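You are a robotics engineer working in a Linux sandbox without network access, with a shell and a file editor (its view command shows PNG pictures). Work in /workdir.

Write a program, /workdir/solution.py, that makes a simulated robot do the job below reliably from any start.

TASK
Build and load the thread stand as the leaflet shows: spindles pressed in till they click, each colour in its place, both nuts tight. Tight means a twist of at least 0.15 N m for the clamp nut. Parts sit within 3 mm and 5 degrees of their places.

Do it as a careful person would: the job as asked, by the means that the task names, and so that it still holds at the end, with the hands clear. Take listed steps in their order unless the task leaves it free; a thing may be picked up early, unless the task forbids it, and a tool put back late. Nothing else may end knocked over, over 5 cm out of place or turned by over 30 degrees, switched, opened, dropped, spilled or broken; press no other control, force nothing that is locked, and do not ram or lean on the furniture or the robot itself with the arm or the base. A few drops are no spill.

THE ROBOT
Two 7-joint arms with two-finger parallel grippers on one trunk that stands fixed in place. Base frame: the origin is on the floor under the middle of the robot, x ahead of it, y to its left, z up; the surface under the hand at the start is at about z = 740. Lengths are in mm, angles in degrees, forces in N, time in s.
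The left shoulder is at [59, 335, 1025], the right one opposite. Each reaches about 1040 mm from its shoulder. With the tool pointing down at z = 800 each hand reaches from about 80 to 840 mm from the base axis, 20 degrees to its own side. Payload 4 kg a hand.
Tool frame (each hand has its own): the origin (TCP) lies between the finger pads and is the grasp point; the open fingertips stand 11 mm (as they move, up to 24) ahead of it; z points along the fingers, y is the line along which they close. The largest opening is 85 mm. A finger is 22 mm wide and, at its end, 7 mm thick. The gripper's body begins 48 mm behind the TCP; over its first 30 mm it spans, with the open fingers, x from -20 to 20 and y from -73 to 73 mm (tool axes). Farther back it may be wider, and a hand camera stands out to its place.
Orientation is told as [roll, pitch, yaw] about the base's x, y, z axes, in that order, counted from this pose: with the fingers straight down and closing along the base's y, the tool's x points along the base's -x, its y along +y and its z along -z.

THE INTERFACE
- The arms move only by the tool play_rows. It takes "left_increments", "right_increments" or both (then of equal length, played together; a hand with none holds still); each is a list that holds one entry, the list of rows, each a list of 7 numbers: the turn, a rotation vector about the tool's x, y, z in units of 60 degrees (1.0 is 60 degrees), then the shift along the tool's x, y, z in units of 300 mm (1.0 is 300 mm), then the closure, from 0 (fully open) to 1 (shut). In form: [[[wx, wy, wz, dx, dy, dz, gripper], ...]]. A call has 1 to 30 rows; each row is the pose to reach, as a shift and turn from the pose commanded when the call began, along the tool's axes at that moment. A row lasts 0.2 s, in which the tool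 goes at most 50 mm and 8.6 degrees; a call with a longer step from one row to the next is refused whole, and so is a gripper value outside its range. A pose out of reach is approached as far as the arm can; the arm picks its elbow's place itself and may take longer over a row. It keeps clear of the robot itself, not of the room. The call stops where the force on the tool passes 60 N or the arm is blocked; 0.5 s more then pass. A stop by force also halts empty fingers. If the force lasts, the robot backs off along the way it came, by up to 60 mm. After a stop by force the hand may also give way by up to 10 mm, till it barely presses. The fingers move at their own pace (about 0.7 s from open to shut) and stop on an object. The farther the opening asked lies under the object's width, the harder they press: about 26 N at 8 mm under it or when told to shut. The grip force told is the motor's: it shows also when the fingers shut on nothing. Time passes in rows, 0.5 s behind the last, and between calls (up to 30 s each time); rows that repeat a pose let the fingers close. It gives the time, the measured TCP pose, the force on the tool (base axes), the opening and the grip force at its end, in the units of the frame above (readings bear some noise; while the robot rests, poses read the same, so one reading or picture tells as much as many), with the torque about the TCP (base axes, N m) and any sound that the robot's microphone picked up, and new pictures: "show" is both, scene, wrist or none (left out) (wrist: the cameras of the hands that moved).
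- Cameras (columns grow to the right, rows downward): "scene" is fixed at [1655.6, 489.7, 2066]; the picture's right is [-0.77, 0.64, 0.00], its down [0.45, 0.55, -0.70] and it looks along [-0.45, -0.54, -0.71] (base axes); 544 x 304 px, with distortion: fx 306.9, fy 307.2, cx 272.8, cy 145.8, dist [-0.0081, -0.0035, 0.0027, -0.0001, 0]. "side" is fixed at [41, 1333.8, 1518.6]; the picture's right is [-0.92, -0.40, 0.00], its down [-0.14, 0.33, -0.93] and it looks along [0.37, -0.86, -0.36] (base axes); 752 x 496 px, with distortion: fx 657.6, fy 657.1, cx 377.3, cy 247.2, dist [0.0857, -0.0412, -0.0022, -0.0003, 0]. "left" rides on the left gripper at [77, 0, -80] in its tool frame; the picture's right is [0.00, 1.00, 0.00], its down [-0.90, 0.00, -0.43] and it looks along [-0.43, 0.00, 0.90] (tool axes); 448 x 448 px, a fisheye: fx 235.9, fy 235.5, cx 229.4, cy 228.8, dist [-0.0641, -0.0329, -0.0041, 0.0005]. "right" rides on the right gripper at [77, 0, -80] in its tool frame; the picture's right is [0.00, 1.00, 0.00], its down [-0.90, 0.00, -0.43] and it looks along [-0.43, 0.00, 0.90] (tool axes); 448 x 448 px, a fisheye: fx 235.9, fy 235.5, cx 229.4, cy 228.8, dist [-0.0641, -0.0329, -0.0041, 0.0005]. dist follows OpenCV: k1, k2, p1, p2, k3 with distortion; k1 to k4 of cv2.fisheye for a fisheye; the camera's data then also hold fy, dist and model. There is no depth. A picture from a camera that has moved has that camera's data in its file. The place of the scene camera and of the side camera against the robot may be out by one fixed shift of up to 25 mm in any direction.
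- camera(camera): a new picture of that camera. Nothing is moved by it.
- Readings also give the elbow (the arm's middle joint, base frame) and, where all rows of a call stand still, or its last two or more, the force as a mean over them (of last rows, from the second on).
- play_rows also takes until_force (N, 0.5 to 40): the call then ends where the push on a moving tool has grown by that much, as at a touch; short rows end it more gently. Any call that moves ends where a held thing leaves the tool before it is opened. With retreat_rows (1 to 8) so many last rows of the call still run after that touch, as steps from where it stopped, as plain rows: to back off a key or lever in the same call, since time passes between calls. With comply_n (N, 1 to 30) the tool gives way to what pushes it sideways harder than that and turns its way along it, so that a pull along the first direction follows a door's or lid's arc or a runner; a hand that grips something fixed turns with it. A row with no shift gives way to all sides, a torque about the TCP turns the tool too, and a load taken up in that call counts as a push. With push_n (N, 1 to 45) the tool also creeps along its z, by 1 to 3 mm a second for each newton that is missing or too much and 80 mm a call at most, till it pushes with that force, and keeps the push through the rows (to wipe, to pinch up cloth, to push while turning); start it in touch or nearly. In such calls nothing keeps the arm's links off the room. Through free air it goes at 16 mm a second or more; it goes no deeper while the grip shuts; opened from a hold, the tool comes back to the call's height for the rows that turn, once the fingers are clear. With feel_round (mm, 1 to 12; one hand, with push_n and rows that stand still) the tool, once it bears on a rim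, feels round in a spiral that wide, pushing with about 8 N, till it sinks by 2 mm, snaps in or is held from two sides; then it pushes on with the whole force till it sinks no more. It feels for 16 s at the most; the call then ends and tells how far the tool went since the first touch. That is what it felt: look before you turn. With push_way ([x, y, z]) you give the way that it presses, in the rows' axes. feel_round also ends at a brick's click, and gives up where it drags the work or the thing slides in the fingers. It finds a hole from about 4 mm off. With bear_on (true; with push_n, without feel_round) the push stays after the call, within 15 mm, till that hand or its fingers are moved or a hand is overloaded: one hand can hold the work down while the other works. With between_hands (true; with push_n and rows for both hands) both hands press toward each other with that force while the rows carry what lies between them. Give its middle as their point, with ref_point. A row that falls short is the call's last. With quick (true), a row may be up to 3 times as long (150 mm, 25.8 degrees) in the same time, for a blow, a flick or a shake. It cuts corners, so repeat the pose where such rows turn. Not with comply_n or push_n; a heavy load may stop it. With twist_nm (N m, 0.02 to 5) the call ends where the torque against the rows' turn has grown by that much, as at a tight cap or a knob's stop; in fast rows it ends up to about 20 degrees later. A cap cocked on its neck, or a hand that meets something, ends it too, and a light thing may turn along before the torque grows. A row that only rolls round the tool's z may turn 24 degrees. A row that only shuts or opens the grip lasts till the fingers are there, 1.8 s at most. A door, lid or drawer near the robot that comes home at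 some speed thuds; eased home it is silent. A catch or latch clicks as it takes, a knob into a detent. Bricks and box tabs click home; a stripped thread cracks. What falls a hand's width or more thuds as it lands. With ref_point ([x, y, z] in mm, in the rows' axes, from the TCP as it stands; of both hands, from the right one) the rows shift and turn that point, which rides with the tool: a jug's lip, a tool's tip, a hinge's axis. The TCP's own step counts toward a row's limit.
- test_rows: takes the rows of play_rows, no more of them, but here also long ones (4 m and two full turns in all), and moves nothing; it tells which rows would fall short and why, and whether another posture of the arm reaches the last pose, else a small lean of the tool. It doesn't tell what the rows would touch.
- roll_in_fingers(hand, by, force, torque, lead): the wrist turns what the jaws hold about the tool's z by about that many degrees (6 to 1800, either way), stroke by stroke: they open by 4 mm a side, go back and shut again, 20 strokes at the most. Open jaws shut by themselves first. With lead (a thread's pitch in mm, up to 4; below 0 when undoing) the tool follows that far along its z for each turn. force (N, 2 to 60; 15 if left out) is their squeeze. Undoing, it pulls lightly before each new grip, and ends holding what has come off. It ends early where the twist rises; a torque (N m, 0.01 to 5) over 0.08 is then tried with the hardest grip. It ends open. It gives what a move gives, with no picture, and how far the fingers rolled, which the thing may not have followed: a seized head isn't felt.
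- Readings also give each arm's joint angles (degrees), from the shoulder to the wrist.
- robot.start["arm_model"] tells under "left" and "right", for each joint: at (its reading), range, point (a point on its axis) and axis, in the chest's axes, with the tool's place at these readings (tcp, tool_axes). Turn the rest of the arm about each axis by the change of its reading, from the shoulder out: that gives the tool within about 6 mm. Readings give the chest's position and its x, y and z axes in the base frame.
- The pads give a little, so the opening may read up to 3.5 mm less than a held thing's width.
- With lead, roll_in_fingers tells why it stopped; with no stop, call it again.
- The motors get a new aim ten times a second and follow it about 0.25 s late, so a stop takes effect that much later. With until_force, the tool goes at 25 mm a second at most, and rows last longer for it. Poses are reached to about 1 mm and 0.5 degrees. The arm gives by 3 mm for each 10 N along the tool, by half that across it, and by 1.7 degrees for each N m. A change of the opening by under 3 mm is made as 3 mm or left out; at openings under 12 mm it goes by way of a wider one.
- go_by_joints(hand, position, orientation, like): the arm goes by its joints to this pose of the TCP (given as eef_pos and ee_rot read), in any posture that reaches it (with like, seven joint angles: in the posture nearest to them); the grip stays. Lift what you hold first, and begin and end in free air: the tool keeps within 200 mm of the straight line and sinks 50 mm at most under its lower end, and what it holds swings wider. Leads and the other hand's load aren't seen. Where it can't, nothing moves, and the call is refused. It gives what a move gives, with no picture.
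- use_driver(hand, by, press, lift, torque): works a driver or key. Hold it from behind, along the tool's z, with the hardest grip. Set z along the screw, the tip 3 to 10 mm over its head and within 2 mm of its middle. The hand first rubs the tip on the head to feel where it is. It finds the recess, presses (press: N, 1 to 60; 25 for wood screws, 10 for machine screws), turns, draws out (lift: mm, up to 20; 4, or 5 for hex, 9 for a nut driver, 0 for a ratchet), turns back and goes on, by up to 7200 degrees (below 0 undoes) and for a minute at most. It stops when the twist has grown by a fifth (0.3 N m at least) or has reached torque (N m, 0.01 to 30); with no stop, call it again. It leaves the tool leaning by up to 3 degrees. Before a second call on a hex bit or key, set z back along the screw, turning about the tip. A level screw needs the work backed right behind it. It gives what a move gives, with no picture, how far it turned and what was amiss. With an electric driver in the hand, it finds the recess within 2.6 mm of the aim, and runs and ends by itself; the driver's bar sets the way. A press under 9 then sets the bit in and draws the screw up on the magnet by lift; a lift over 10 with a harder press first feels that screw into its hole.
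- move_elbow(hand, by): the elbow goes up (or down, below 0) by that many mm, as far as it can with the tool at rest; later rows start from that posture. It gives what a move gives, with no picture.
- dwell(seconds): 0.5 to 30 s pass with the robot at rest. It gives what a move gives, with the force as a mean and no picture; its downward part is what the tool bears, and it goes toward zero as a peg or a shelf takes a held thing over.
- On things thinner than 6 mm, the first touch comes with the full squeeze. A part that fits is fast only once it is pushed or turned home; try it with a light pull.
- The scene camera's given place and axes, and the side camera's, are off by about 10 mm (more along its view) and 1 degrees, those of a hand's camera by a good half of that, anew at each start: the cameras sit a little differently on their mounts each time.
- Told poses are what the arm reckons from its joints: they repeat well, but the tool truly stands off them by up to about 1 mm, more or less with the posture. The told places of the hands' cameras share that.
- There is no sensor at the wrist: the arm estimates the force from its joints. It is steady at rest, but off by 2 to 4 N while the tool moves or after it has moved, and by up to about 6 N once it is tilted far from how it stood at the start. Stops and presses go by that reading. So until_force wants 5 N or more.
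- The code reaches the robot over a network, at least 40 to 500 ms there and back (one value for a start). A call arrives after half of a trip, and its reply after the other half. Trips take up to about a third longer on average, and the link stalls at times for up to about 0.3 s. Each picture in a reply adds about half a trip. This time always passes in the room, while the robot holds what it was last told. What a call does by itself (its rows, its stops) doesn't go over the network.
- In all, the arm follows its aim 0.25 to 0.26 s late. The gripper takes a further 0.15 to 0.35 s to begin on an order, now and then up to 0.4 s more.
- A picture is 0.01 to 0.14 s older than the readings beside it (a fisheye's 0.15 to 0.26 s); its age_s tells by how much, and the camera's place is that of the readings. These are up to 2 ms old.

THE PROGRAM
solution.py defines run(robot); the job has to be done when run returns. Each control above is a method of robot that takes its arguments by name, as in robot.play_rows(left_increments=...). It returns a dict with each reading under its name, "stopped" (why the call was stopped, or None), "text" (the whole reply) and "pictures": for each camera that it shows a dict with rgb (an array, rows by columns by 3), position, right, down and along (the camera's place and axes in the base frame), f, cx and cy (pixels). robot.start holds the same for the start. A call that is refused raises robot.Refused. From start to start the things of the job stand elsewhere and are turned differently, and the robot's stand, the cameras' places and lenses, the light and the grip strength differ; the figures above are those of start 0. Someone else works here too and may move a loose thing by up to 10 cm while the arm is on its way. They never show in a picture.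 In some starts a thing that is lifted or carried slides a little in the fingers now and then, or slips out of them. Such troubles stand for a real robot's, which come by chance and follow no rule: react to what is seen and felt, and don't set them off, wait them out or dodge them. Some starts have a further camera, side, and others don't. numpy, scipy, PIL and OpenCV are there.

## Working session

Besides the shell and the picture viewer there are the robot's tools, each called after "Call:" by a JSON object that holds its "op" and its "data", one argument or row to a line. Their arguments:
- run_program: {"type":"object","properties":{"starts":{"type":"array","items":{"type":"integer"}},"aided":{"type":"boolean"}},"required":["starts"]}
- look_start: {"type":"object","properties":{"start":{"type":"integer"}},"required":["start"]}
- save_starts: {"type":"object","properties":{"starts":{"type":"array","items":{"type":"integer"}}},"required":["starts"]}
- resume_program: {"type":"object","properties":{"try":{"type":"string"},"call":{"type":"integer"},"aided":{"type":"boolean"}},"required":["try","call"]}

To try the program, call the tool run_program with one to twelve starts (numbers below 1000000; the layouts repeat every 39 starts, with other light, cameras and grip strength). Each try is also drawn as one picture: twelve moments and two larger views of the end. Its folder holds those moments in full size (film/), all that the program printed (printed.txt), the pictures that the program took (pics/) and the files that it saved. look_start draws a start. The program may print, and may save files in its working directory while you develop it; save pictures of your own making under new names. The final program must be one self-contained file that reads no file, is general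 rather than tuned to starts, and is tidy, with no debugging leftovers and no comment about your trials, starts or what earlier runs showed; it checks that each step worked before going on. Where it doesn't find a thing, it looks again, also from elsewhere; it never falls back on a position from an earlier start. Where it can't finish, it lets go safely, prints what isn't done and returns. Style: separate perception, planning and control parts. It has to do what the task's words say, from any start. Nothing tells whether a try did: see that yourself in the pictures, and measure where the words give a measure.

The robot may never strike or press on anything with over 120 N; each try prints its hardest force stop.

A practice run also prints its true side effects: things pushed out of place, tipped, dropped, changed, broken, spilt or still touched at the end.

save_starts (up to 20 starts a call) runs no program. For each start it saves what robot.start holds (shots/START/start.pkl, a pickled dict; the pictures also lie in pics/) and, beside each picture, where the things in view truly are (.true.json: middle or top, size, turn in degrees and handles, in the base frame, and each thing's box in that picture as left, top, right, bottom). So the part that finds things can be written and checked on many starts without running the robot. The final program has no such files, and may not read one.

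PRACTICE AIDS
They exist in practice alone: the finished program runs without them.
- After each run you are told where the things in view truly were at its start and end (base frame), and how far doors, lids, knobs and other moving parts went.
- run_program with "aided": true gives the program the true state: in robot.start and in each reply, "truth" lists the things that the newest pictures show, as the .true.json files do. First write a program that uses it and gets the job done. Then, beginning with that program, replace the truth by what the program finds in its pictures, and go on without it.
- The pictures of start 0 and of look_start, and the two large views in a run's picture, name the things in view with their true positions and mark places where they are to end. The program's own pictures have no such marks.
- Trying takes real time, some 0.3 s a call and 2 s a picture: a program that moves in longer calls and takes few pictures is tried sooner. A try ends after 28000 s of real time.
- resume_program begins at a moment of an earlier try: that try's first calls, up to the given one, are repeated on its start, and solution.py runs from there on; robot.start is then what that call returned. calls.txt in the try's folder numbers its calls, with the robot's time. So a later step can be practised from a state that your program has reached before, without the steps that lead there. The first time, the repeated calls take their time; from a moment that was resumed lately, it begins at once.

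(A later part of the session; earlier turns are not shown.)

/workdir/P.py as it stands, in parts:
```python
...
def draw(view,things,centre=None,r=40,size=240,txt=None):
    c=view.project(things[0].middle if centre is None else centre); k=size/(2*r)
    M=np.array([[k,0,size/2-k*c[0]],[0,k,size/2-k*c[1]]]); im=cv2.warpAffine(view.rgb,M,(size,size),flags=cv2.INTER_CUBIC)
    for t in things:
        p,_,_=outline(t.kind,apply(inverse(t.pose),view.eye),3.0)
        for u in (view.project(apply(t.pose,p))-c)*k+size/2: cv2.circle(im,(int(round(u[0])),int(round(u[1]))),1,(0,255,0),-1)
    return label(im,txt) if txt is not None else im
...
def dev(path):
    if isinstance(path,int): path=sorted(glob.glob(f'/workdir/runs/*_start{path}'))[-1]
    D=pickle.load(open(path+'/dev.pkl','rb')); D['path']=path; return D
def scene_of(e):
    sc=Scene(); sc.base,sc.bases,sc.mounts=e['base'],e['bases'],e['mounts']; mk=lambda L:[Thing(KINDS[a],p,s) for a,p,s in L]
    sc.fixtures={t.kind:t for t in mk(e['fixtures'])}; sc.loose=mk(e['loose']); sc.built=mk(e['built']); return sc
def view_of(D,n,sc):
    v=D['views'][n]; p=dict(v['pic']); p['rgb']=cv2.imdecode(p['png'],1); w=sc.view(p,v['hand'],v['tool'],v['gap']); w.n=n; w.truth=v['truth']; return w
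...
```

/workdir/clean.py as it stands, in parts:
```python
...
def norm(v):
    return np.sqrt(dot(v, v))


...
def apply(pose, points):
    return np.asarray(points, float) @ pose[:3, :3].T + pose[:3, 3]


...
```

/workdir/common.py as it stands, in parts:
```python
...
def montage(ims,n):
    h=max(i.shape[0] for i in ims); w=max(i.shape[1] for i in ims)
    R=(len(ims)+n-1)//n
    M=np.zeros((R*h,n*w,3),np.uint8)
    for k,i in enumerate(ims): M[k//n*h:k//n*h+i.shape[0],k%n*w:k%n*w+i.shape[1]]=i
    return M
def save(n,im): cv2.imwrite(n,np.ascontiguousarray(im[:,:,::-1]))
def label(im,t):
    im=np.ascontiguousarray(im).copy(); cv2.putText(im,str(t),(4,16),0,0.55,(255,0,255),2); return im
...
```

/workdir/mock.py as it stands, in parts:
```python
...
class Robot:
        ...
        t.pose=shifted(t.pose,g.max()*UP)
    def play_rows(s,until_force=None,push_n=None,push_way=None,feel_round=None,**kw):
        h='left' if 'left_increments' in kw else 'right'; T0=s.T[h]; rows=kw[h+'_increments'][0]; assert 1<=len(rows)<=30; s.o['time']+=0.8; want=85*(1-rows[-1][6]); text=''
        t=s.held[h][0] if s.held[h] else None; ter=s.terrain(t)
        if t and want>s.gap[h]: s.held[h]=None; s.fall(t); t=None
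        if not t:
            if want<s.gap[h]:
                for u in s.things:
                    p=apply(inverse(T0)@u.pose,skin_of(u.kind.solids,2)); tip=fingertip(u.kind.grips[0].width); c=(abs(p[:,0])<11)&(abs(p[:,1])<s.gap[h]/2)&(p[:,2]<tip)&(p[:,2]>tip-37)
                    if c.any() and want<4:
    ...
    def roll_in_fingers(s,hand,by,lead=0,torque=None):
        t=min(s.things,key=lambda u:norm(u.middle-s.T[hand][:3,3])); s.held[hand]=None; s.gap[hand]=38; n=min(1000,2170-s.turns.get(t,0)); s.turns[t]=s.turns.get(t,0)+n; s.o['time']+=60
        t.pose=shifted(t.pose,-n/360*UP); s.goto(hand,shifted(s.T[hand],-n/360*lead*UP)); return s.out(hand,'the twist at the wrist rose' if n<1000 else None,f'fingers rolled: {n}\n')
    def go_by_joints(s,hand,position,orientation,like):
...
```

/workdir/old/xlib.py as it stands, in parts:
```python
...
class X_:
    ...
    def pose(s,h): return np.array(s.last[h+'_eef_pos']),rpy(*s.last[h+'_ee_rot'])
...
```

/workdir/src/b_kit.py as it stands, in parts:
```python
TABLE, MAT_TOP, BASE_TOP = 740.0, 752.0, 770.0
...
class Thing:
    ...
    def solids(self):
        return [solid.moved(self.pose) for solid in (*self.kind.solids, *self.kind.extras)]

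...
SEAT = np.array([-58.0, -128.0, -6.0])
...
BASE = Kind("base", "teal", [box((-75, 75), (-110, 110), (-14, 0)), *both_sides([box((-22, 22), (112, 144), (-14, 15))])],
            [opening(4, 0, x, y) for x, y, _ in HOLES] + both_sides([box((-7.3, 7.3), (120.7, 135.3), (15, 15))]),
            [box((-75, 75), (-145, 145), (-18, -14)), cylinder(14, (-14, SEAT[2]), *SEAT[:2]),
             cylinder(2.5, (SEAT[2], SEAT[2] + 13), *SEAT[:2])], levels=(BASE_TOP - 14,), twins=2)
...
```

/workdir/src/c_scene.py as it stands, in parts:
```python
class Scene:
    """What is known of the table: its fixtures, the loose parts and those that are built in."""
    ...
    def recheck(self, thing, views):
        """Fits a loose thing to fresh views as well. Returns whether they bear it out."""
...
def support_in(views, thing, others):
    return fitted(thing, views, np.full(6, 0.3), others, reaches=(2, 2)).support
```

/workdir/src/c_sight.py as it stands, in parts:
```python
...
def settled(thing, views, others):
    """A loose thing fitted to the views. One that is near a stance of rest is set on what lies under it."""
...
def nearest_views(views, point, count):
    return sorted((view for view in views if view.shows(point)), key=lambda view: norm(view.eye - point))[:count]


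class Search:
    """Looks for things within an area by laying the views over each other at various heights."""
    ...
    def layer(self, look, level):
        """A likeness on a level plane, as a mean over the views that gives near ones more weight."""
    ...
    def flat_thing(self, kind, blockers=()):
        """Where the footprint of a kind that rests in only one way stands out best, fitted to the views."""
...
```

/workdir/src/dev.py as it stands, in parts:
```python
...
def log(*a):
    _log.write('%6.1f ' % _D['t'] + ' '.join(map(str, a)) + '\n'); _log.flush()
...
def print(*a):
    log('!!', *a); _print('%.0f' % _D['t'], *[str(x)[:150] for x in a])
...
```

```bash
cd /workdir && export OMP_NUM_THREADS=1 && cat > t18.py <<'E'
from P import *
# replays rechecks: t18.py start:view ...
ims=[]
for a in sys.argv[1:]:
    s,n=map(int,a.split(':')); D=dev(s); e=[e for e in D['events'] if e['name']=='recheck' and e['views'][0]==n][0]
    sc=scene_of(e); th=sc.loose[e['index']]; v=view_of(D,n,sc); th.views=[view_of(D,k,sc) for k in e['earlier']]
    old=Thing(th.kind,th.pose.copy()); others=sc.solids(without=th); earlier=[w for w in th.views if w.hand==v.hand][:3]
    seen=settled(settled(th,[v]+earlier,others),[v]+earlier,others)
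    print(a,th.kind.name,e['earlier'],len(earlier),'support',round(seen.support,2),round(support_in([v],seen,others),2),seen.middle-old.middle,round(seen.tilt),'->',sc.recheck(th,[v]))
    ims+=[draw(v,[old],r=60,size=300,txt=a),draw(v,[seen],old.middle,r=60,size=300)]
    ims+=[draw(earlier[0],[seen],old.middle,r=60,size=300)] if earlier else [ims[-1]*0]
save('v/a.png',montage(ims,6 if len(ims)>9 else 3))
E
python3 t18.py 0:30 0:51 0:61 3:58 17:58; for s in 6 9 20; do grep -B1 'nut: it is not where' runs/014_start$s/log.txt | grep recheck; done
```

```text
0:30 spindle [29] 1 support 0.71 0.31 [ 1.12 -0.28 -0.03] 39 -> False
0:51 spindle [50] 1 support 0.34 0.28 [ 1.24 -0.22 -0.01] 39 -> False
0:61 spindle [60] 1 support 0.38 0.26 [-1.19  0.05 -0.03] 39 -> False
3:58 spindle [4, 6, 5, 3] 3 support 0.81 0.39 [-0.1  -0.08 -0.17] 120 -> False
17:58 spindle [31] 0 support 0.39 0.39 [-1.86  1.51  0.16] 80 -> False
1177.9 recheck False view 105 0.61 moved [0.0,0.0,0.0] no truth
1111.8 recheck False view 110 0.79 moved [0.0,0.0,0.0] no truth
1024.3 recheck False view 86 0.59 moved [0.0,0.0,0.0] no truth
1086.1 recheck False view 93 0.45 moved [0.0,0.0,0.0] no truth
```

View /workdir/v/a.png

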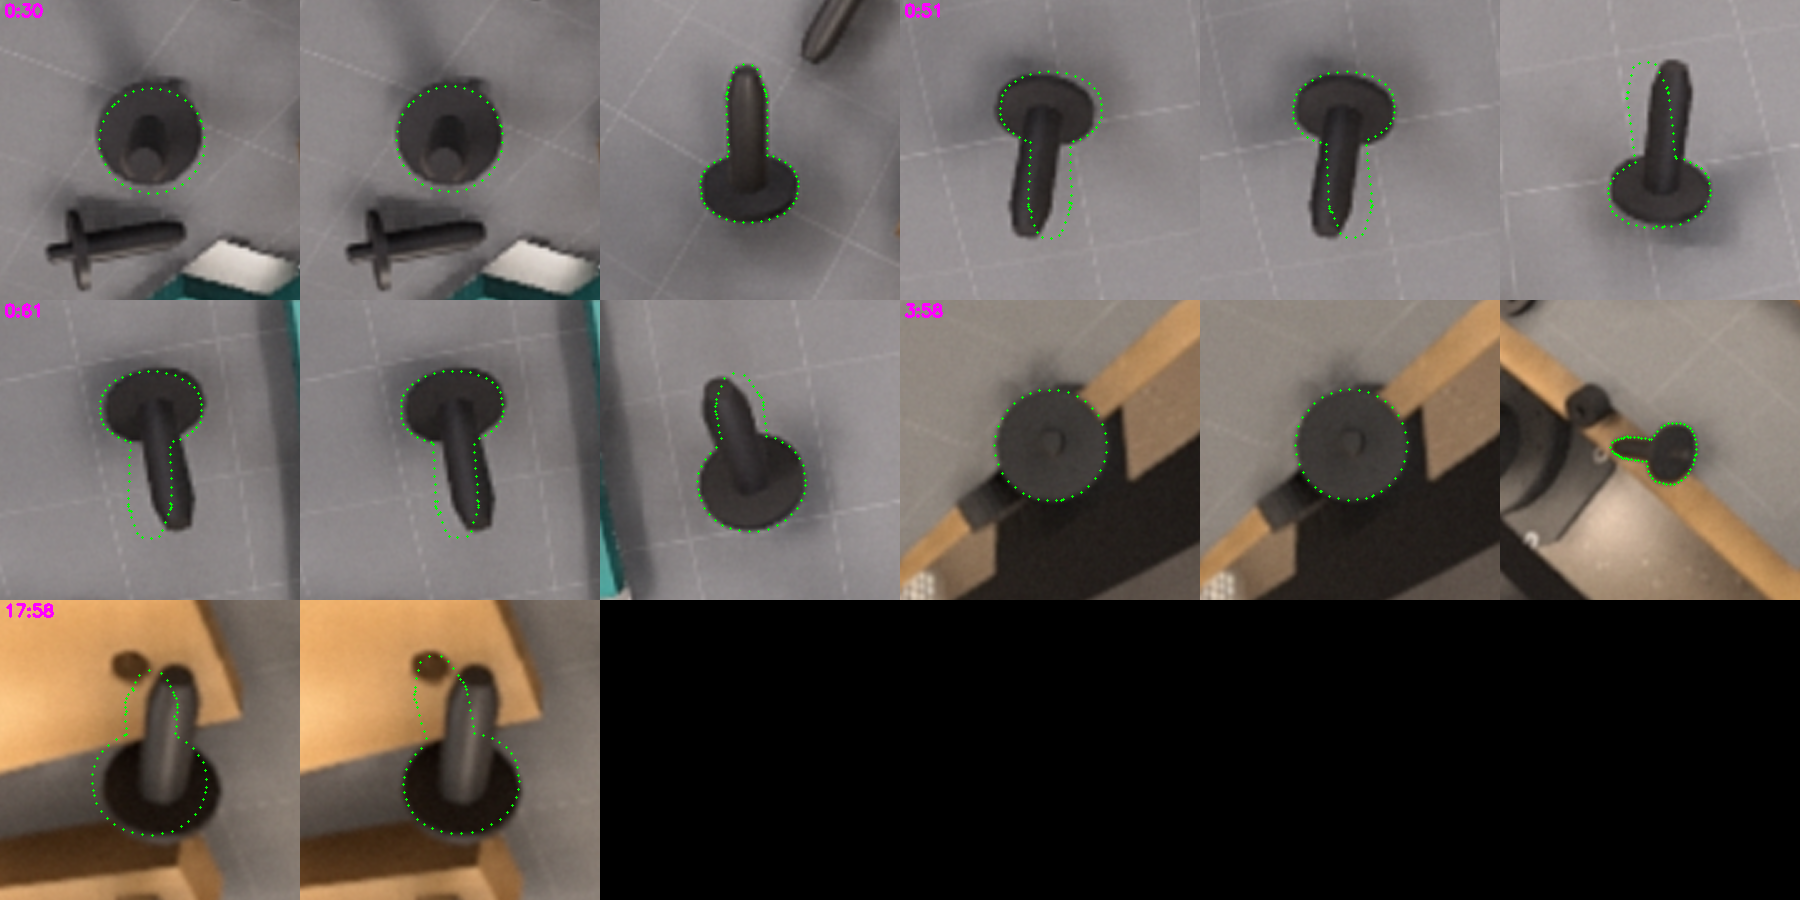

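```bash
cd /workdir && export OMP_NUM_THREADS=1 && f(){ sed 's/; the commanded.*//; s/stopped in row/row/; s/(right hand)//; s/(left hand)//; s/the force on the tool changed by as much as was asked/TOUCH/; s/until_force/uf/; s/ real [0-9]*//; s/\.0\b//g' | cut -c1-${1:-200}; }; python3 t18.py 6:105 9:110 20:86 20:93; for s in 6 9 20; do echo == $s; grep -v '  >' runs/014_start$s/log.txt | grep 'nut' | f 170; done; grep -v '  >' runs/014_start17/log.txt | grep -A1 'bobbin' | grep -v '!!\|search\|^--' | f 170 | head -24
```

```text
6:105 nut [19, 15, 16, 20] 2 support 0.32 0.05 [-2.13 -1.67 -2.55] 69 -> False
9:110 nut [109] 1 support 0.11 0.11 [-1.27  0.24  0.2 ] 0 -> False
20:86 nut [6, 16, 18, 5] 1 support 0.39 0.32 [-1.77 -0.18 -1.06] 50 -> False
20:93 nut [92] 0 support 0.11 0.11 [-0.48 -2.42  0.07] 0 -> False
== 6
  78.5   found nut [542,-208,758] 0.85 no truth
  78.5   found nut [368,2,764] 0.61 no truth
 947 PLAN the left nut right direct cost 3.5 from [542,-208,758] tilt 0 tool 0 0 hold [-0,0,26] w 25 39 39 0.5s
1166.3 PLAN the right nut right detour to [334,26,760] tilt 35 cost 8 from [368,2,764] tilt 74 tool 14 25 hold [15.6,0,15] w 25 39 39 1.6s
1177.9 !! Setback with the right nut: it is not where it was seen
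1190.5   found nut [277,-187,753] 0.75 no truth
1190.5 PLAN the right nut left detour to [334,20,760] tilt 35 cost 11.2 from [277,-187,753] tilt 90 tool 20 35 hold [15.9,0,15] w 25 39 39 1.6s
1230.3 PLAN the right nut right direct cost 2.6 from [336,23,758] tilt 0 tool 0 0 hold [-0,0,26] w 25 39 39 0.2s
== 9
  72.4   found nut [531,-367,758] 0.96 no truth
  72.4   found nut [334,-280,754] 0.84 no truth
 824.9 PLAN the left nut right detour to [387,13,753] tilt 0 cost 8.6 from [531,-367,758] tilt 0 tool 0 0 hold [-0,0,26] w 25 39 39 1.8s
 854.8 PLAN the left nut left direct cost 3 from [387,13,758] tilt 0 tool 0 0 hold [-0,0,28] w 25 39 39 0.4s
1075 PLAN the right nut right detour to [387,1,760] tilt 35 cost 13 from [334,-280,754] tilt 48 tool 22 35 hold [-13.9,0,20.6] w 25 39 39 3.3s
1105.8 PLAN the right nut right direct cost 2.5 from [386,-3,758] tilt 0 tool 0 0 hold [-0,0,28] w 25 39 39 0.2s
1111.8 !! Setback with the right nut: it is not where it was seen
1121.3   found nut [388,6,758] 0.90 no truth
1121.3 PLAN the right nut right direct cost 2.5 from [388,6,758] tilt 0 tool 0 0 hold [-0,0,28] w 25 39 39 0.3s
== 20
  77   found nut [349,-259,758] 0.99 no truth
  77   found nut [331,-145,751] 0.59 no truth
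 794 PLAN the left nut left direct cost 3 from [349,-259,758] tilt 0 tool 0 0 hold [-0,0,28] w 25 39 39 0.3s
1014.1 PLAN the right nut left detour to [386,-19,757] tilt 20 cost 10.5 from [331,-145,751] tilt 44 tool 4 20 hold [8.3,0,25.2] w 25 39 39 2.7s
1024.3 !! Setback with the right nut: it is not where it was seen
1033.5   found nut [327,-146,752] 0.57 no truth
1033.5 PLAN the right nut left detour to [385,-19,760] tilt 35 cost 10.6 from [327,-146,752] tilt 90 tool 30 25 hold [17.4,0,16] w 25 39 39 1.9s
1033.5 !! Setback with the right nut: the left arm finds no way there
1033.5 PLAN the right nut left detour to [386,-19,757] tilt 20 cost 11.2 from [327,-146,752] tilt 90 tool 30 40 hold [-17.6,0,19.6] w 25 39 39 1.7s
1033.5 !! Setback with the right nut: the left arm finds no way there
1033.5 PLAN the right nut left detour to [389,-104,760] tilt 35 cost 11.1 from [327,-146,752] tilt 90 tool 30 25 hold [17.4,0,16] w 25 39 39 1.5s
1033.5 !! Setback with the right nut: the left arm finds no way there
1033.5 PLAN the right nut left detour to [387,-21,760] tilt 35 cost 11.7 from [327,-146,752] tilt 90 tool 30 25 hold [17.4,0,16] w 25 39 39 1.7s
1033.5 !! Setback with the right nut: the left arm finds no way there
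1033.5 PLAN the right nut left detour to [387,71,757] tilt 20 cost 11.7 from [327,-146,752] tilt 90 tool 30 40 hold [17.6,0,19.6] w 25 39 39 1.6s
1033.5 !! Setback with the right nut: the left arm finds no way there
1033.5 PLAN the right nut left detour to [390,180,760] tilt 35 cost 12.3 from [327,-146,752] tilt 90 tool 20 35 hold [-17.8,0,15.7] w 25 39 39 1.4s
1073.2 PLAN the right nut right direct cost 3.1 from [387,178,758] tilt 0 tool 0 0 hold [-0,0,28] w 25 39 39 0.2s
1086.1 !! Setback with the right nut: it is not where it was seen
1106.7   found nut [392,182,758] 0.94 no truth
1106.7 PLAN the right nut right direct cost 3 from [392,182,758] tilt 0 tool 0 0 hold [-0,0,28] w 25 39 39 0.3s
  71.9   found bobbin [361,-27,762] 0.68 true-seen [-37.4,245.9,-11.9] tilt 90/57
  71.9 PLAN spindle 1 right direct cost 5.6 from [344,-322,759] tilt 83 tool 23 60 hold [20,0,40] w 12.9 26.9 26.9 2.2s
 523 PLAN the bobbin right direct cost 9.8 from [361,-27,762] tilt 57 tool 11 50 hold [11.3,0,27.2] w 20.8 29.8 34.8 2.7s
 530.5 recheck False view 65 0.68 moved [0,0,0] true-seen [-37.4,245.9,-11.9] tilt 90/57
 539.3   found bobbin [357,-19,762] 0.58 true-seen [-33.3,238,-12.4] tilt 90/82
 539.3 PLAN the bobbin left detour to [461,-107,763] tilt 90 cost 20.2 from [357,-19,762] tilt 82 tool 8 0 hold [20.5,-5.2,6] w 12 26 26 2.3s
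 550.2 recheck True view 69 0.69 moved [-0.9,-1.5,-0.1] true-seen [-32.4,239.5,-12.3] tilt 90/77
 569.6   found bobbin [359,-109,763] 0.65 true-seen [-34.9,327.6,-13.2] tilt 90/80
 569.6 PLAN the bobbin left detour to [461,-107,763] tilt 90 cost 21.5 from [359,-109,763] tilt 80 tool 14 0 hold [20.5,-5.2,6] w 12 26 26 3.4s
 581.2 recheck False view 74 0.65 moved [0,0,0] true-seen [-34.9,327.6,-13.2] tilt 90/80
 589.5   found bobbin [357,-91,762] 0.53 true-seen [-33.2,310,-12.4] tilt 90/90
 589.5 PLAN the bobbin left detour to [431,-186,763] tilt 90 cost 19.8 from [357,-91,762] tilt 90 tool 0 0 hold [18.5,-5.2,6] w 12 26 26 2.3s
 597.7 recheck True view 78 0.46 moved [-0,0,-0] true-seen [-33.2,310,-12.4] tilt 90/90
 622.7   found bobbin [355,-82,762] 0.53 true-seen [-31.1,301.2,-12.4] tilt 90/90
 622.7 PLAN the bobbin right detour to [498,-450,759] tilt 35 cost 15.7 from [355,-82,762] tilt 90 tool 20 35 hold [-18,0,15.8] w 20.8 34.8 34.8 2.4s
 639.9 recheck True view 83 0.54 moved [-3.6,-1.7,-0] true-seen [-27.5,302.9,-12.4] tilt 90/90
 675.7   found bobbin [357,-24,762] 0.54 true-seen [-33.2,243.2,-12.4] tilt 90/90
 675.7 PLAN the bobbin right detour to [715,-182,763] tilt 90 cost 19.7 from [357,-24,762] tilt 90 tool 0 0 hold [18.5,-5.2,6] w 12 26 26 2.5s
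 681.8 recheck False view 88 0.54 moved [0,0,0] true-seen [-33.2,243.2,-12.4] tilt 90/90
 692.4   found bobbin [488,56,761] 0.58 true-seen [-164.4,163.1,-11.2] tilt 90/89
 692.4 PLAN the bobbin right detour to [496,-444,759] tilt 35 cost 17.6 from [488,56,761] tilt 89 tool 1 55 hold [22.3,0,9] w 20.8 34.8 34.8 1.4s
 697.7 recheck False view 92 0.58 moved [0,0,0] true-seen [-164.4,163.1,-11.2] tilt 90/89
 706.5   found bobbin [361,-33,762] 0.59 true-seen [-37,251.7,-11.9] tilt 90/46
 706.5 PLAN the bobbin right direct cost 17.2 from [361,-33,762] tilt 46 tool 21 60 hold [14.8,0,24.9] w 20.8 26.8 34.8 3.6s
```

View /workdir/v/a.png

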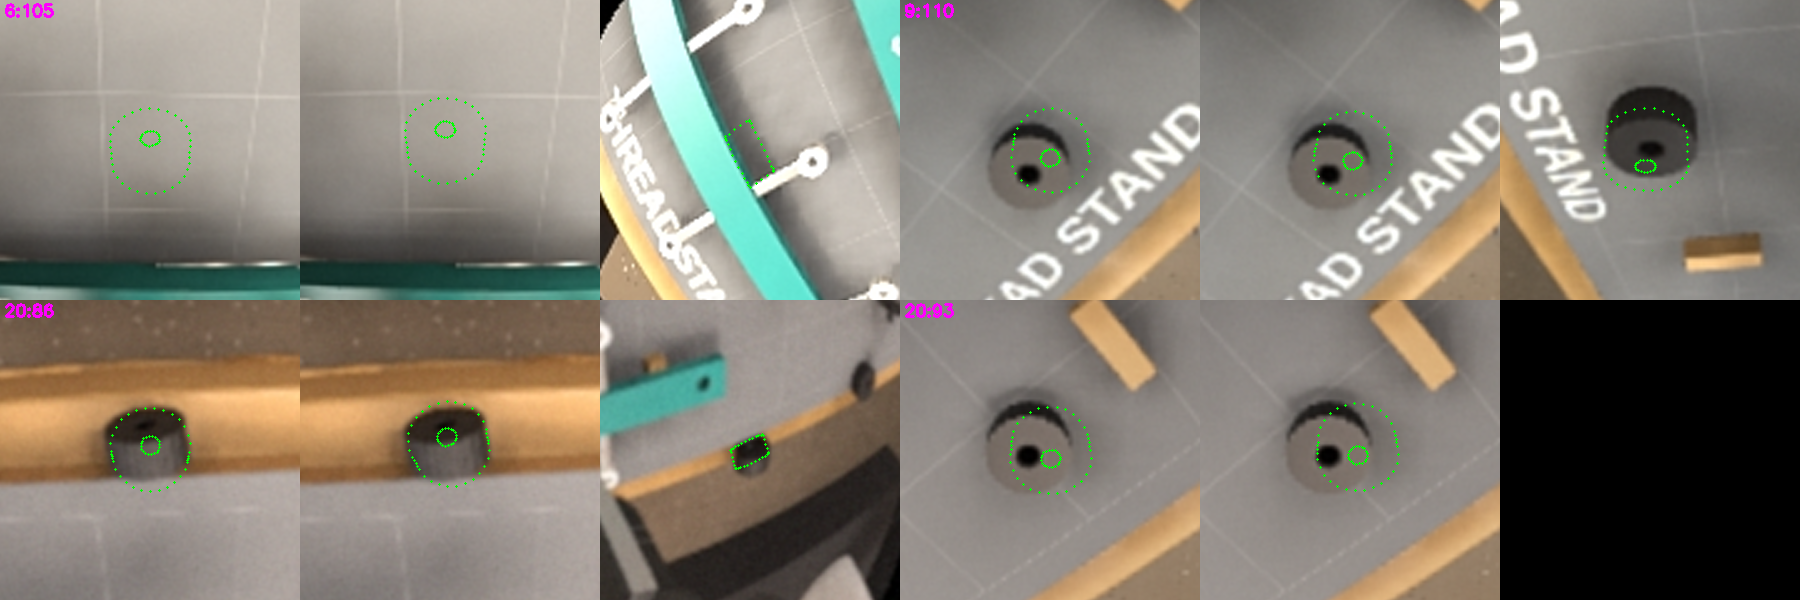

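```bash
cd /workdir && export OMP_NUM_THREADS=1 && python3 - <<'E'
from P import *
D=dev(17); e=[e for e in D['events'] if e['name']=='search'][0]; sc=scene_of(e); V=[view_of(D,n,sc) for n in e['views']]
p=np.array([324,219,750.]); ims=[draw(v,[],p,r=40,size=300,txt='%d %.0f'%(v.n,norm(v.eye-p))) for v in nearest_views(V,p,5)]
for s in (2,31,13):
    D=dev(s); sc=Scene()
    for n in (0,): ims.append(cv2.resize(view_of(D,n,sc).rgb,(300,300)))
D=dev(21); sc=Scene(); ims.append(cv2.resize(view_of(D,8,sc).rgb,(300,300)))
D=dev(13); sc=Scene(); ims.append(cv2.resize(view_of(D,10,sc).rgb,(300,300)))
save('v/a.png',montage(ims,5))
for s in (2,31,13,0,21):
    D=dev(s)
    for n in range(min(3,len(D['views']))):
        sc=Scene(); v=view_of(D,n,sc); S=Search([v],sc.WORKPLACE,sc.WORKPLACE_HALF,step=5.0); b=S.flat_thing(BASE); poses=b.pose@BASE.symmetries
        print(s,n,b.pose[:3,3],round(b.support,2),[S.layer("orange", BASE_TOP + SEAT[2])[norm((S.cells - apply(pose, SEAT))[..., :2]) < 18].sum() for pose in poses])
E
```

```text
2 0 [598.43 -73.72 769.75] 0.64 [np.float32(0.0), np.float32(2.6152663)]
2 1 [595.19 -76.55 769.84] 0.72 [np.float32(0.0), np.float32(0.0)]
2 2 [602.14 -71.08 769.87] 0.54 [np.float32(0.0), np.float32(0.0)]
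31 0 [609.76 -64.06 770.01] 0.91 [np.float32(0.0), np.float32(1.682712)]
31 1 [606.52 -66.82 770.27] 0.91 [np.float32(0.0), np.float32(0.0)]
31 2 [610.6  -65.78 769.97] 0.85 [np.float32(0.0), np.float32(0.0)]
13 0 [546.45  87.19 770.25] 0.64 [np.float32(0.0), np.float32(2.9815965)]
13 1 [547.97  92.45 770.03] 0.91 [np.float32(0.0), np.float32(2.2328484)]
13 2 [545.51  86.38 770.24] 0.64 [np.float32(0.0), np.float32(10.6068)]
0 0 [498.89 -64.22 769.7 ] 0.95 [np.float32(0.0), np.float32(17.848248)]
0 1 [493.47 -64.9  770.  ] 0.76 [np.float32(0.79931355), np.float32(0.0)]
0 2 [ 903.52 -641.35  770.02] 0.14 [np.float32(0.0), np.float32(0.0)]
21 0 [596.3  -20.7  770.28] 0.71 [np.float32(0.0), np.float32(16.118515)]
21 1 [ 543.6  -104.91  770.03] 0.11 [np.float32(0.0), np.float32(0.0)]
21 2 [ 813.65 -647.39  770.02] 0.07 [np.float32(0.0), np.float32(0.0)]
```

View /workdir/v/a.png

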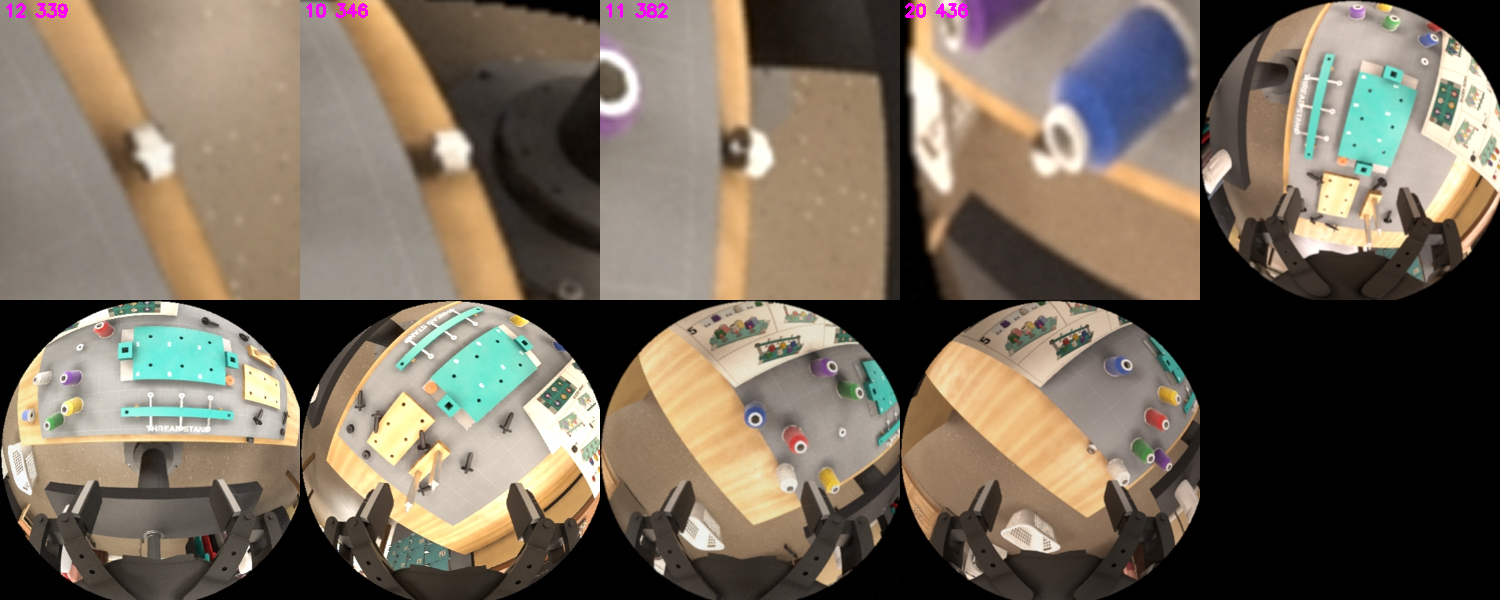

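```bash
cd /workdir && cat > lg.sh <<'E'
#!/bin/bash
# lg.sh start from to [width] [run]: the log between two times, shortened
d=$(ls -d /workdir/runs/${5:-*}_start$1 | tail -1)
awk -v a=$2 -v b=$3 '$1>=a && $1<=b' $d/log.txt | sed "s/; the commanded.*//; s/stopped in row/row/; s/(right hand)//; s/(left hand)//; s/the force on the tool changed by as much as was asked/TOUCH/; s/{'until_force'/{uf/; s/ real [0-9]*//; s/\.0\b//g; s/the [a-z]* tool went since the first touch/went/; s/'//g; s/  */ /g; s/> play //; s/hardest press of base, trunk or arm so far/hp/; s/it sank and bears again, or is held from two sides/SANK/" | cut -c1-${4:-170}
E
chmod +x lg.sh; echo == 3; ./lg.sh 3 755 845; echo == 6; ./lg.sh 6 850 893; echo == 9; ./lg.sh 9 592 640
```

```text
== 3
 756.5 l 19 [328.6,479.7,1099.4] [0,0,90] F [-0,0,2] gap 85.3 
 763.2 r 29 [570,-295.9,959.5] [0,0,90] F [1,-2,-1] gap 85.3 
 763.2 recheck True view 89 0.77 moved [0,0.2,-0] true-seen [-0,0.9,-0.8] tilt 0/0
 765.2 r 1 [570,-296,959.7] [0,0,90] F [1,-2,-1] gap 28.1 
 766.2 r 2 [570,-296.6,925.1] [0,0,89] F [2,0,-0] gap 28.1 
 768.6 r 9 {uf: 10} [570.6,-295.7,891.2] [0,0,89] F [1,-1,-0] gap 28.1 
 769.8 r 1 [570.2,-296.6,891.2] [0,0,89] F [1,-1,-0] gap 14 
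 776.8 r 30 [538.5,-123.4,991.7] [1,-2,-138] F [2,-2,-1] gap 8.1 
 782.7 r 27 [505.2,63.3,942.7] [-1,-0,-0] F [1,-3,17] gap 8.1 
 782.7 hold view 90 change [0,0,0] 0 true-seen [-0.2,-14.7,-34.3] tilt 13/1
 784.2 r 11 {uf: 10} [506.2,63.7,944] [-1,-0,-0] F [-1,-4,5] gap 7.5 ["row 4 : TOUCH
 784.2 !! Setback with the left post: it has slipped out of the fingers
 786.2 r 1 [506.5,62.2,944.6] [-2,-0,-0] F [0,-1,-1] gap 28.1 
 787.7 r 4 [505.7,65.3,1011.6] [-0,-0,-0] F [1,-0,-0] gap 28.1 
 789.5 r 1 [505.7,65.4,1011.9] [-0,-0,-0] F [1,-0,0] gap 85.3 
 792.3 r 10 [464.3,119,930.1] [-11,-12,46] F [0,0,-1] gap 85.3 
 797.4 r 22 [566.6,57.1,928.4] [-3,-6,-60] F [0,0,0] gap 85.3 
 799.4 r 6 [589.6,-80.6,892.2] [0,17,-60] F [1,-1,-0] gap 85.3 
 799.4 search [506,64,752] (190, 190) 3 views 1s
 799.4 found post [506,74,778] 0.43 true-seen [-2.3,23.5,7.9] tilt 112/90
 799.4 !! Setback with the left post: there is no way to grip it as it was seen
 802.9 r 7 [464.3,20.4,930] [12,-12,-46] F [1,0,-0] gap 85.3 
 806.3 r 13 [508.7,59.2,929.1] [2,-6,-105] F [-0,0,0] gap 85.3 
 808.5 r 7 [513.4,-72.2,904.1] [-15,8,-121] F [2,-0,-3] gap 85.3 
 808.5 search [506,74,752] (190, 190) 3 views 1s
 808.5 PLAN the left post right direct cost 0.7 from [570,-376,837] tilt 0 tool 0 0 hold [-0,0,139.5] w 14 28 28 0.2s
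 813 r 12 [569.8,-376,961.1] [-0,0,-180] F [-0,-1,-0] gap 85.3 
 813 recheck True view 98 0.72 moved [0.4,-0.1,-0] true-seen [-0.4,1.2,-0.8] tilt 0/0
 814.7 r 1 [569.7,-376.1,961] [-0,0,-180] F [-0,-1,-0] gap 28.1 
 815.7 r 2 [569.8,-375.9,926.5] [-0,0,-180] F [2,-1,0] gap 28.1 
 818.1 r 9 {uf: 10} [569.9,-376.2,890.8] [-0,-0,-180] F [0,-0,1] gap 28.1 
 819.5 r 1 [570,-376,891.2] [-0,-0,-180] F [0,0,2] gap 14 
 825.5 r 26 [505.3,62.8,938.8] [0,-0,-90] F [1,-1,8] gap 14 
 825.5 hold view 99 change [0,0,0] 0 true-seen [0.3,-2.1,-0.4] tilt 3/0
 827.1 r 11 {uf: 10} [506,65.7,935.5] [1,1,-90] F [1,-1,-2] gap 14 ["row 4 : TOUCH
 827.1 height 39.7
 844.5 r 6 {push_n: 12, feel_round: 6} [506.3,72.1,928.5] [0,1,-90] F [-3,-1,6] gap 14 [went: [0.3, 6.6, -2.2]]
 844.5 height 32.7
 844.5 !! Setback with the left post: it does not go home
== 6
 852.5 r 18 [350.6,-41.2,850.7] [-0,-10,-90] F [1,0,2] gap 85.2 
 852.5 recheck True view 95 0.88 moved [1.1,6.9,4.8] true-seen [0.1,-7.8,-6.1] tilt 0/0
 855.7 r 1 [350.7,-41.2,850.8] [-0,-10,-90] F [1,0,1] gap 36 
 857 r 2 [351.8,-33.4,820.2] [0,-10,-90] F [-0,1,1] gap 36 
 859.7 r 9 {uf: 10} [352.5,-40.1,786.1] [0,-10,-90] F [-0,-0,2] gap 36 
 861.2 r 1 [352.2,-40,786.3] [0,-10,-90] F [-0,-1,2] gap 22 
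 868.5 r 30 [466.5,3.4,947.1] [-0,-3,133] F [-0,0,-1] gap 22 
 871.7 r 12 [504.7,18.9,951.7] [0,-10,90] F [1,-0,-1] gap 22 
 871.7 hold view 96 change [0,0,0] 0 true-seen [0.3,6.9,-5.5] tilt 0/0
 874.8 r 9 {uf: 10} [505.1,19.4,949.1] [-0,-10,90] F [2,-0,2] gap 22 ["row 4 : TOUCH
 874.8 height 24.9
 892.2 r 6 {push_n: 12, feel_round: 6} [506.6,25.7,949.1] [-0,-10,90] F [-3,-1,8] gap 22 [went: [1.2, 6.6, 0]]
 892.2 height 24.8
 892.2 !! Setback with the guide bar: it does not go home
== 9
 592.5 l 24 [594.3,-36.1,875] [-0,0,140] F [-1,1,-0] gap 39.2 
 592.5 hold view 74 change [0,0,0] 0 true-seen [-0.7,0.4,0.5] tilt 0/0
 596.7 l 15 {uf: 10} [595.1,-37,823.6] [-0,0,140] F [-1,1,0] gap 39.2 ["row 15 : TOUCH
 596.7 height 0.8
 596.7 height 0.8
 598.1 l 1 [595.1,-37,823.6] [-0,0,140] F [-1,1,0] gap 53.2 
 599.7 l 4 [594.6,-36.7,892.9] [0,-0,140] F [-2,1,-0] gap 53.2 
 601.1 l 1 [594.7,-37,894] [0,-0,140] F [-2,0,0] gap 84.8 
 601.1 in place True view 75 true-seen [-0.3,0.2,0.6] tilt 0/0
 601.1 PLAN the green cone left direct cost 0.4 from [516,455,786] tilt 0 tool 0 0 hold [-0,0,45.2] w 38.5 52.5 52.5 0.5s
 605.8 l 16 [515.2,455.1,866.3] [0,0,60] F [-0,3,-1] gap 84.8 
 605.8 recheck True view 76 0.82 moved [0.1,0.1,0] true-seen [-0.6,0.7,-0] tilt 0/0
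 607.4 l 1 [515.3,455,866.3] [0,0,60] F [-0,3,-1] gap 52.9 
 608.4 l 2 [515.9,455,832.4] [0,0,60] F [0,2,1] gap 53.2 
 610.8 l 9 {uf: 10} [515.2,455.1,797.1] [0,0,60] F [0,2,0] gap 52.9 
 612.5 l 1 [515.9,454.9,797.8] [-0,0,60] F [0,0,2] gap 40 
 617.6 l 21 [514.8,106.8,871.7] [-0,-0,170] F [-3,3,3] gap 36.4 
 617.6 hold view 77 change [0,0,0] 0 true-seen [-12.6,3.1,-19.9] tilt 32/0
 619.4 l 15 {uf: 10} [513.7,107,863.3] [-0,-1,170] F [-5,3,4] gap 36.4 ["row 5 : TOUCH
 619.4 height 44.2
 624.6 l 6 {push_n: 12, feel_round: 6} [500.1,115.1,841] [-0,1,170] F [-2,2,1] gap 36.4 [went: [-13.3, 7.9, -22.2], row 6 : SANK
 624.6 height 21.9
 624.6 !! Setback with the green cone: it does not go home
 630.4 l 25 [516.1,456,806.8] [-0,-0,60] F [-1,2,3] gap 36.4 
 630.4 hold view 78 change [0,0,0] 0 true-seen [-3.2,-7.1,-16] tilt 82/0
 631.9 l 4 {uf: 10} [519.2,456.5,810] [-1,-0,60] F [0,2,9] gap 23.2 ["row 3 : TOUCH
 631.9 !! Setback with the green cone: it has slipped out of the fingers
 633.8 l 1 [518.8,456.2,810.1] [-1,0,60] F [-2,1,-1] gap 52.9 
 635.3 l 4 [516.5,455,874.8] [-0,0,60] F [-2,2,1] gap 52.9 
 636.7 l 1 [516.1,455.2,874.5] [0,0,60] F [-2,2,0] gap 84.8 
 638.8 l 6 [443,530.8,918.6] [-16,-4,76] F [-1,1,-1] gap 84.8 
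```

```bash
cd /workdir && export OMP_NUM_THREADS=1 && cat > t19.py <<'E'
from P import *
# things that moved while not being handled
run=sys.argv[1]
for path in sorted(glob.glob(f'/workdir/runs/{run}_start*')):
    D=dev(path); known={}; out=[]
    for n,v in enumerate(D['views']):
        T=v['truth'] or []
        for name in {t['name'] for t in T}:
            now=[np.array(t['centre']) for t in T if t['name']==name]; old=known.setdefault(name,[]); full={'cone spindle':6,'square post':2,'clamp nut':2}.get(name,1)
            for c in now:
                if any(norm(c-o)<3 for o in old): continue
                if len(old)>=full and norm(c-v['tool'][:3,3])>130: out.append('%s v%d t%.0f %s'%(name,n,v['t'],c.astype(int)))
                old.append(c)
    print(path[-8:],out[:6])
E
python3 t19.py 014; grep -h 'hold view' runs/014_start{0,3,5,6,9,12,17,20}/log.txt | awk '{print $9,$11}' | tr -d '[]' | tr ',/' '  ' | awk '{d=sqrt($1*$1+$2*$2+$3*$3); if(d>3|| ($4-$5)^2>16) print "big",$0; else n++} END{print n}'; echo == 17; ./lg.sh 17 120 156 | grep -v ' r [0-9]* \[' ; echo == 5; ./lg.sh 5 560 680 | grep -v ' [rl] [0-9]* \[.*gap [0-9.]* $'
```

```text
4_start0 []
_start12 []
_start13 ['square post v24 t118 [ 616 -140  837]', 'spare bobbin v25 t142 [506 540 750]', 'thread guide bar v25 t142 [396 102 766]', 'white mini cone v25 t142 [427 527 786]', 'red mini cone v25 t142 [466 375 786]', 'blue mini cone v25 t142 [615 381 786]']
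_start17 []
4_start2 []
_start20 []
_start21 ['spare bobbin v24 t150 [543 204 758]', 'thread guide bar v24 t150 [449 -55 766]', 'white mini cone v24 t150 [513 414 759]', 'red mini cone v24 t150 [593 315 786]', 'blue mini cone v24 t150 [674 357 786]', 'square post v24 t150 [ 662 -369  836]']
4_start3 ['square post v91 t790 [504  98 786]', 'square post v99 t826 [504 102 793]', 'square post v100 t850 [507 100 785]', 'square post v101 t875 [ 651 -375  772]', 'square post v152 t1049 [509 106 783]', 'square post v164 t1226 [510 109 783]']
_start31 []
4_start5 ['blue mini cone v62 t580 [390   8 771]', 'square post v89 t898 [ 588 -276  759]']
4_start6 []
4_start9 []
big 0.8 3.5 -1.0 41 39
big -0.2 -14.7 -34.3 13 1
big -2.9 0.6 8.7 4 0
big -0.3 0.0 -18.3 179 1
big 15.6 -0.0 -8.5 107 79
big 0.4 -3.6 -19.1 173 2
big 16.6 0.3 -2.8 101 77
big 0.6 -4.7 -18.0 171 0
big 16.8 0.3 7.6 84 78
big 0.9 -4.8 -18.9 174 2
big 14.1 0.0 -5.5 103 78
big -0.0 -4.6 -17.7 174 2
big 13.7 0.9 -5.1 103 76
big -0.5 1.3 1.8 18 0
big 1.5 0.1 -3.3 0 0
big 1.9 3.3 -0.7 96 94
big 0.3 6.9 -5.5 0 0
big 0.1 -7.1 -6.2 0 0
big 0.3 -6.3 -3.0 0 0
big -12.6 3.1 -19.9 32 0
big -3.2 -7.1 -16.0 82 0
big -0.6 -0.2 -3.0 0 0
big -2.7 0.1 -2.3 6 0
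big -4.4 -0.2 2.1 5 0
big -1.5 0.5 6.5 88 74
160
== 17
 126.3 l 23 [539.4,-262.4,861.6] [-0,-20,-26] F [0,0,-1] gap 85.3 
 126.3 recheck True view 24 0.80 moved [0.1,1.2,-1.7] true-seen [0.8,-1.2,2.2] tilt 80/75
 128.4 l 1 [539.2,-262.5,862.3] [-0,-20,-27] F [-0,1,-1] gap 27.2 
 129.4 l 2 [544.6,-262.8,827.8] [-0,-15,-26] F [0,0,-0] gap 27.2 
 131.8 l 9 {uf: 10} [552.2,-267.5,793.2] [-0,-15,-26] F [-1,-0,1] gap 27.2 
 133.2 l 1 [552.3,-267.5,793.2] [-0,-15,-26] F [-1,-0,1] gap 12.9 
 140 l 30 [571.5,-110.2,830.1] [-44,34,130] F [-1,1,-1] gap 12.9 
 142.8 l 11 [576.5,-67.5,825.1] [0,60,-170] F [-1,1,-3] gap 12.9 
 142.8 hold view 25 change [0,0,0] 0 true-seen [-2.7,0.1,-2.3] tilt 6/0
 144.5 l 7 {uf: 10} [576.7,-67.9,818.6] [0,60,-170] F [-2,1,-2] gap 12.9 ["row 5 : TOUCH
 144.5 height 12.9
 155.3 l 6 {push_n: 25, feel_round: 6} [568.7,-75.4,817.9] [1,61,-170] F [1,-0,5] gap 12.9 [went: [-7.9, -7.7, -0.9]]
 155.3 height 12.4
 155.3 !! Setback with spindle 2: it does not go home
== 5
 563.1 recheck True view 61 0.85 moved [-0.1,-0,0] true-seen [-0.4,0.2,-0.2] tilt 0/0
 569.8 l 9 {uf: 10} [348.9,165.1,797.4] [-0,-10,170] F [0,-2,1] gap 53.2 
 574.8 l 28 [437.6,6.2,831.9] [-3,-5,-151] F [-2,2,0] gap 2.5 [row 9 : the held thing left the tool
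 574.8 !! Setback with the blue cone: the left hand did not get there: row 9 : the held thing left the tool
 593.6 search [438,6,752] (190, 190) 3 views 0s
 593.6 found blue cone [390,7,772] 0.80 true-seen [-0.3,0.6,-1] tilt 94/94
 593.6 PLAN the blue cone right detour to [381,202,775] tilt 94 cost 11.2 from [390,7,772] tilt 94 tool 12 6 hold [-19.4,0,33] w 38.5 52.5 52.5 2.6s
 605.9 recheck True view 66 0.85 moved [0.5,-0.5,0] true-seen [-0.8,1.1,-1] tilt 94/94
 612.1 r 9 {uf: 10} [394.3,4.5,788.6] [-10,-6,-113] F [-1,1,2] gap 53.2 
 618.8 hold view 67 change [0,0,0] 0 true-seen [0.8,0.3,-0.6] tilt 94/94
 621.1 r 4 {uf: 10} [363.5,171.5,787.5] [0,-6,-120] F [-0,0,1] gap 39.1 ["row 4 : TOUCH
 621.1 height -0.4
 625.8 PLAN the blue cone left direct cost 3.4 from [364,173,772] tilt 94 tool 44 50 hold [8.2,0,49.4] w 38.5 52.5 52.5 0.3s
 636 recheck True view 69 0.73 moved [3.2,-4.8,0.1] true-seen [1.2,3.1,-0.9] tilt 94/94
 642 l 9 {uf: 10} [359,154.1,778.7] [0,-44,60] F [-1,0,0] gap 52.4 
 652.6 hold view 70 change [0,0,0] 0 true-seen [1.5,0.1,-3.3] tilt 0/0
 657.1 l 15 {uf: 10} [536.8,-188.6,826.9] [0,50,-170] F [-2,2,2] gap 39.5 ["row 15 : TOUCH
 657.1 height 3.3
 674.5 l 6 {push_n: 12, feel_round: 6} [535.9,-187.3,826.7] [0,51,-170] F [-6,-3,8] gap 39.5 [went: [-1, 1.5, -0.2]]
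 674.5 height 3.3
 674.5 !! Setback with the blue cone: it does not go home
```

```bash
cd /workdir && for s in 0 6 9 12 20; do echo "== $s"; grep -E -B3 -A0 'roll r|roll l' runs/014_start$s/log.txt | grep -E 'roll|height' | sed "s/.*{'by.*} \[/[/; s/F \[[^]]*\]//; s/'//g; s/fingers rolled: //; s/strokes: //; s/stopped: the twist.*/TW/; s/^ *[0-9.]* height/h/; s/\.0\b//g; s/\[[-0-9.,]*,\(9[0-9.]*\)\] \[[-0-9,]*\]/z\1/; s/, hardest.*//" | tr '\n' ';' | tr -s ' '; echo; done; for s in 0 6 9 12 20; do grep -A14 'PLAN the guide bar' runs/014_start$s/log.txt | grep -E 'recheck|height|went' | sed 's/.*since the first touch//; s/stopped.*//' | cut -c1-90 | tr '\n' ';'; echo; done; grep -h 'in place' runs/014_start*/log.txt | awk '{print $4}' | sort | uniq -c
```

```text
== 0
h 11;h 6;z943.1 gap 38.8 [760, 5];z939.7 gap 38.8 [900, 6];z937.8 gap 38.8 [502, 5, TW;h 11;h 5.4;z943.6 gap 38.1 [820, 6];z941.2 gap 38.1 [720, 5];z940.5 gap 37.7 [630, 6, TW;
== 6
h 5.6;h 5.6;z943.3 gap 39.2 [800, 5];z941.3 gap 38 [720, 5];z940.5 gap 37.6 [640, 6, TW;h 6;h 6;z944.5 gap 38.4 [1030, 6];z942.2 gap 38.4 [730, 5];z940.7 gap 38.8 [408, 5, TW;
== 9
h 6.4;h 6.4;z947 gap 38.9 [930, 6];z945.8 gap 38.4 [900, 6];z945.5 gap 38.9 [361, 5, TW;h 5.1;h 5.1;z946.1 gap 38.1 [1030, 6];z945.3 gap 38.1 [890, 6];z944.9 gap 37.5 [245, 4, TW;
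== 12
h 4.5;h 4.5;z944.6 gap 38.4 [1020, 6];z942.6 gap 38 [720, 5];z942.1 gap 37.6 [425, 5, TW;h 4.4;h 4.4;z946.5 gap 38.8 [910, 6];z944.6 gap 38.8 [720, 5];z943.2 gap 38.4 [500, 5, TW;
== 20
h 6.6;h 6.6;z944.4 gap 38.1 [1030, 6];z942.6 gap 38.1 [740, 5];z941.9 gap 38.1 [399, 5, TW;h 4.8;h 4.8;z945.8 gap 38.7 [760, 5];z944.2 gap 38.7 [720, 5];z942.8 gap 38.7 [690, 6, TW;
 832.7 recheck True view 100 0.97 moved [1.6,0.8,-2.1] true-seen [-1.6,-1.5,-0.0] tilt 0/0; 848.3 height 0.3; 848.3 height 0.3;
 852.5 recheck True view 95 0.88 moved [1.1,6.9,4.8] true-seen [0.1,-7.8,-6.1] tilt 0/0; 874.8 height 24.9;: [1.2, 6.6, 0.0]']; 892.2 height 24.8; 913.4 recheck True view 99 0.92 moved [-0.9,-1.9,-3.3] true-seen [-0.0,-5.8,-2.8] tilt 0/; 929.3 height 21.6;: [-2.6, 5.6, -19.0]', '; 942.0 height 2.6;
 800.6 recheck True view 98 0.99 moved [1.5,0.3,-0.8] true-seen [-0.8,-0.7,-0.0] tilt 0/0; 820.7 height -0.2; 820.7 height -0.2;
1061.5 recheck True view 107 1.00 moved [0.2,0.4,-2.2] true-seen [1.3,0.7,-0.0] tilt 0/0;1079.8 height -1.5;1079.8 height -1.5;
 766.6 recheck True view 80 0.99 moved [1.2,-0.1,-1.7] true-seen [-1.4,-0.5,-0.0] tilt 0/0; 789.2 height -0.8; 789.2 height -0.8;
    124 True
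```

```bash
cd /workdir && export OMP_NUM_THREADS=1 && python3 - <<'E'
from P import *
ims=[]
for s,ns in ((3,(91,92,102,103,104)),(5,(89,90,91))):
    D=dev(s); sc=scene_of(D['events'][-1])
    for n in ns:
        v=view_of(D,n,sc); ims.append(label(v.rgb,f'{s}:{n}')); print(s,n,[(t['centre'],t['tilt'],t['yaw']) for t in v.truth if t['name']=='square post'])
save('v/a.png',montage(ims,4))
E
```

```text
3 91 [([504.0, 98.0, 786.0], 112, -170.0), ([570.0, -375.0, 836.0], 0, -90.0)]
3 92 [([504.0, 98.0, 786.0], 112, -170.0), ([570.0, -375.0, 836.0], 0, -90.0)]
3 102 [([507.0, 101.0, 785.0], 111, -170.0), ([651.0, -375.0, 772.0], 102, -90.0)]
3 103 [([507.0, 101.0, 785.0], 111, -170.0), ([651.0, -375.0, 772.0], 102, -90.0)]
3 104 [([507.0, 101.0, 785.0], 111, -170.0), ([651.0, -375.0, 772.0], 102, -90.0)]
5 89 [([505.0, 13.0, 840.0], 0, 180.0), ([588.0, -276.0, 759.0], 90, 44.0)]
5 90 [([505.0, 13.0, 840.0], 0, 180.0), ([588.0, -276.0, 759.0], 90, 44.0)]
5 91 [([505.0, 13.0, 840.0], 0, 180.0), ([588.0, -276.0, 759.0], 90, 44.0)]
```

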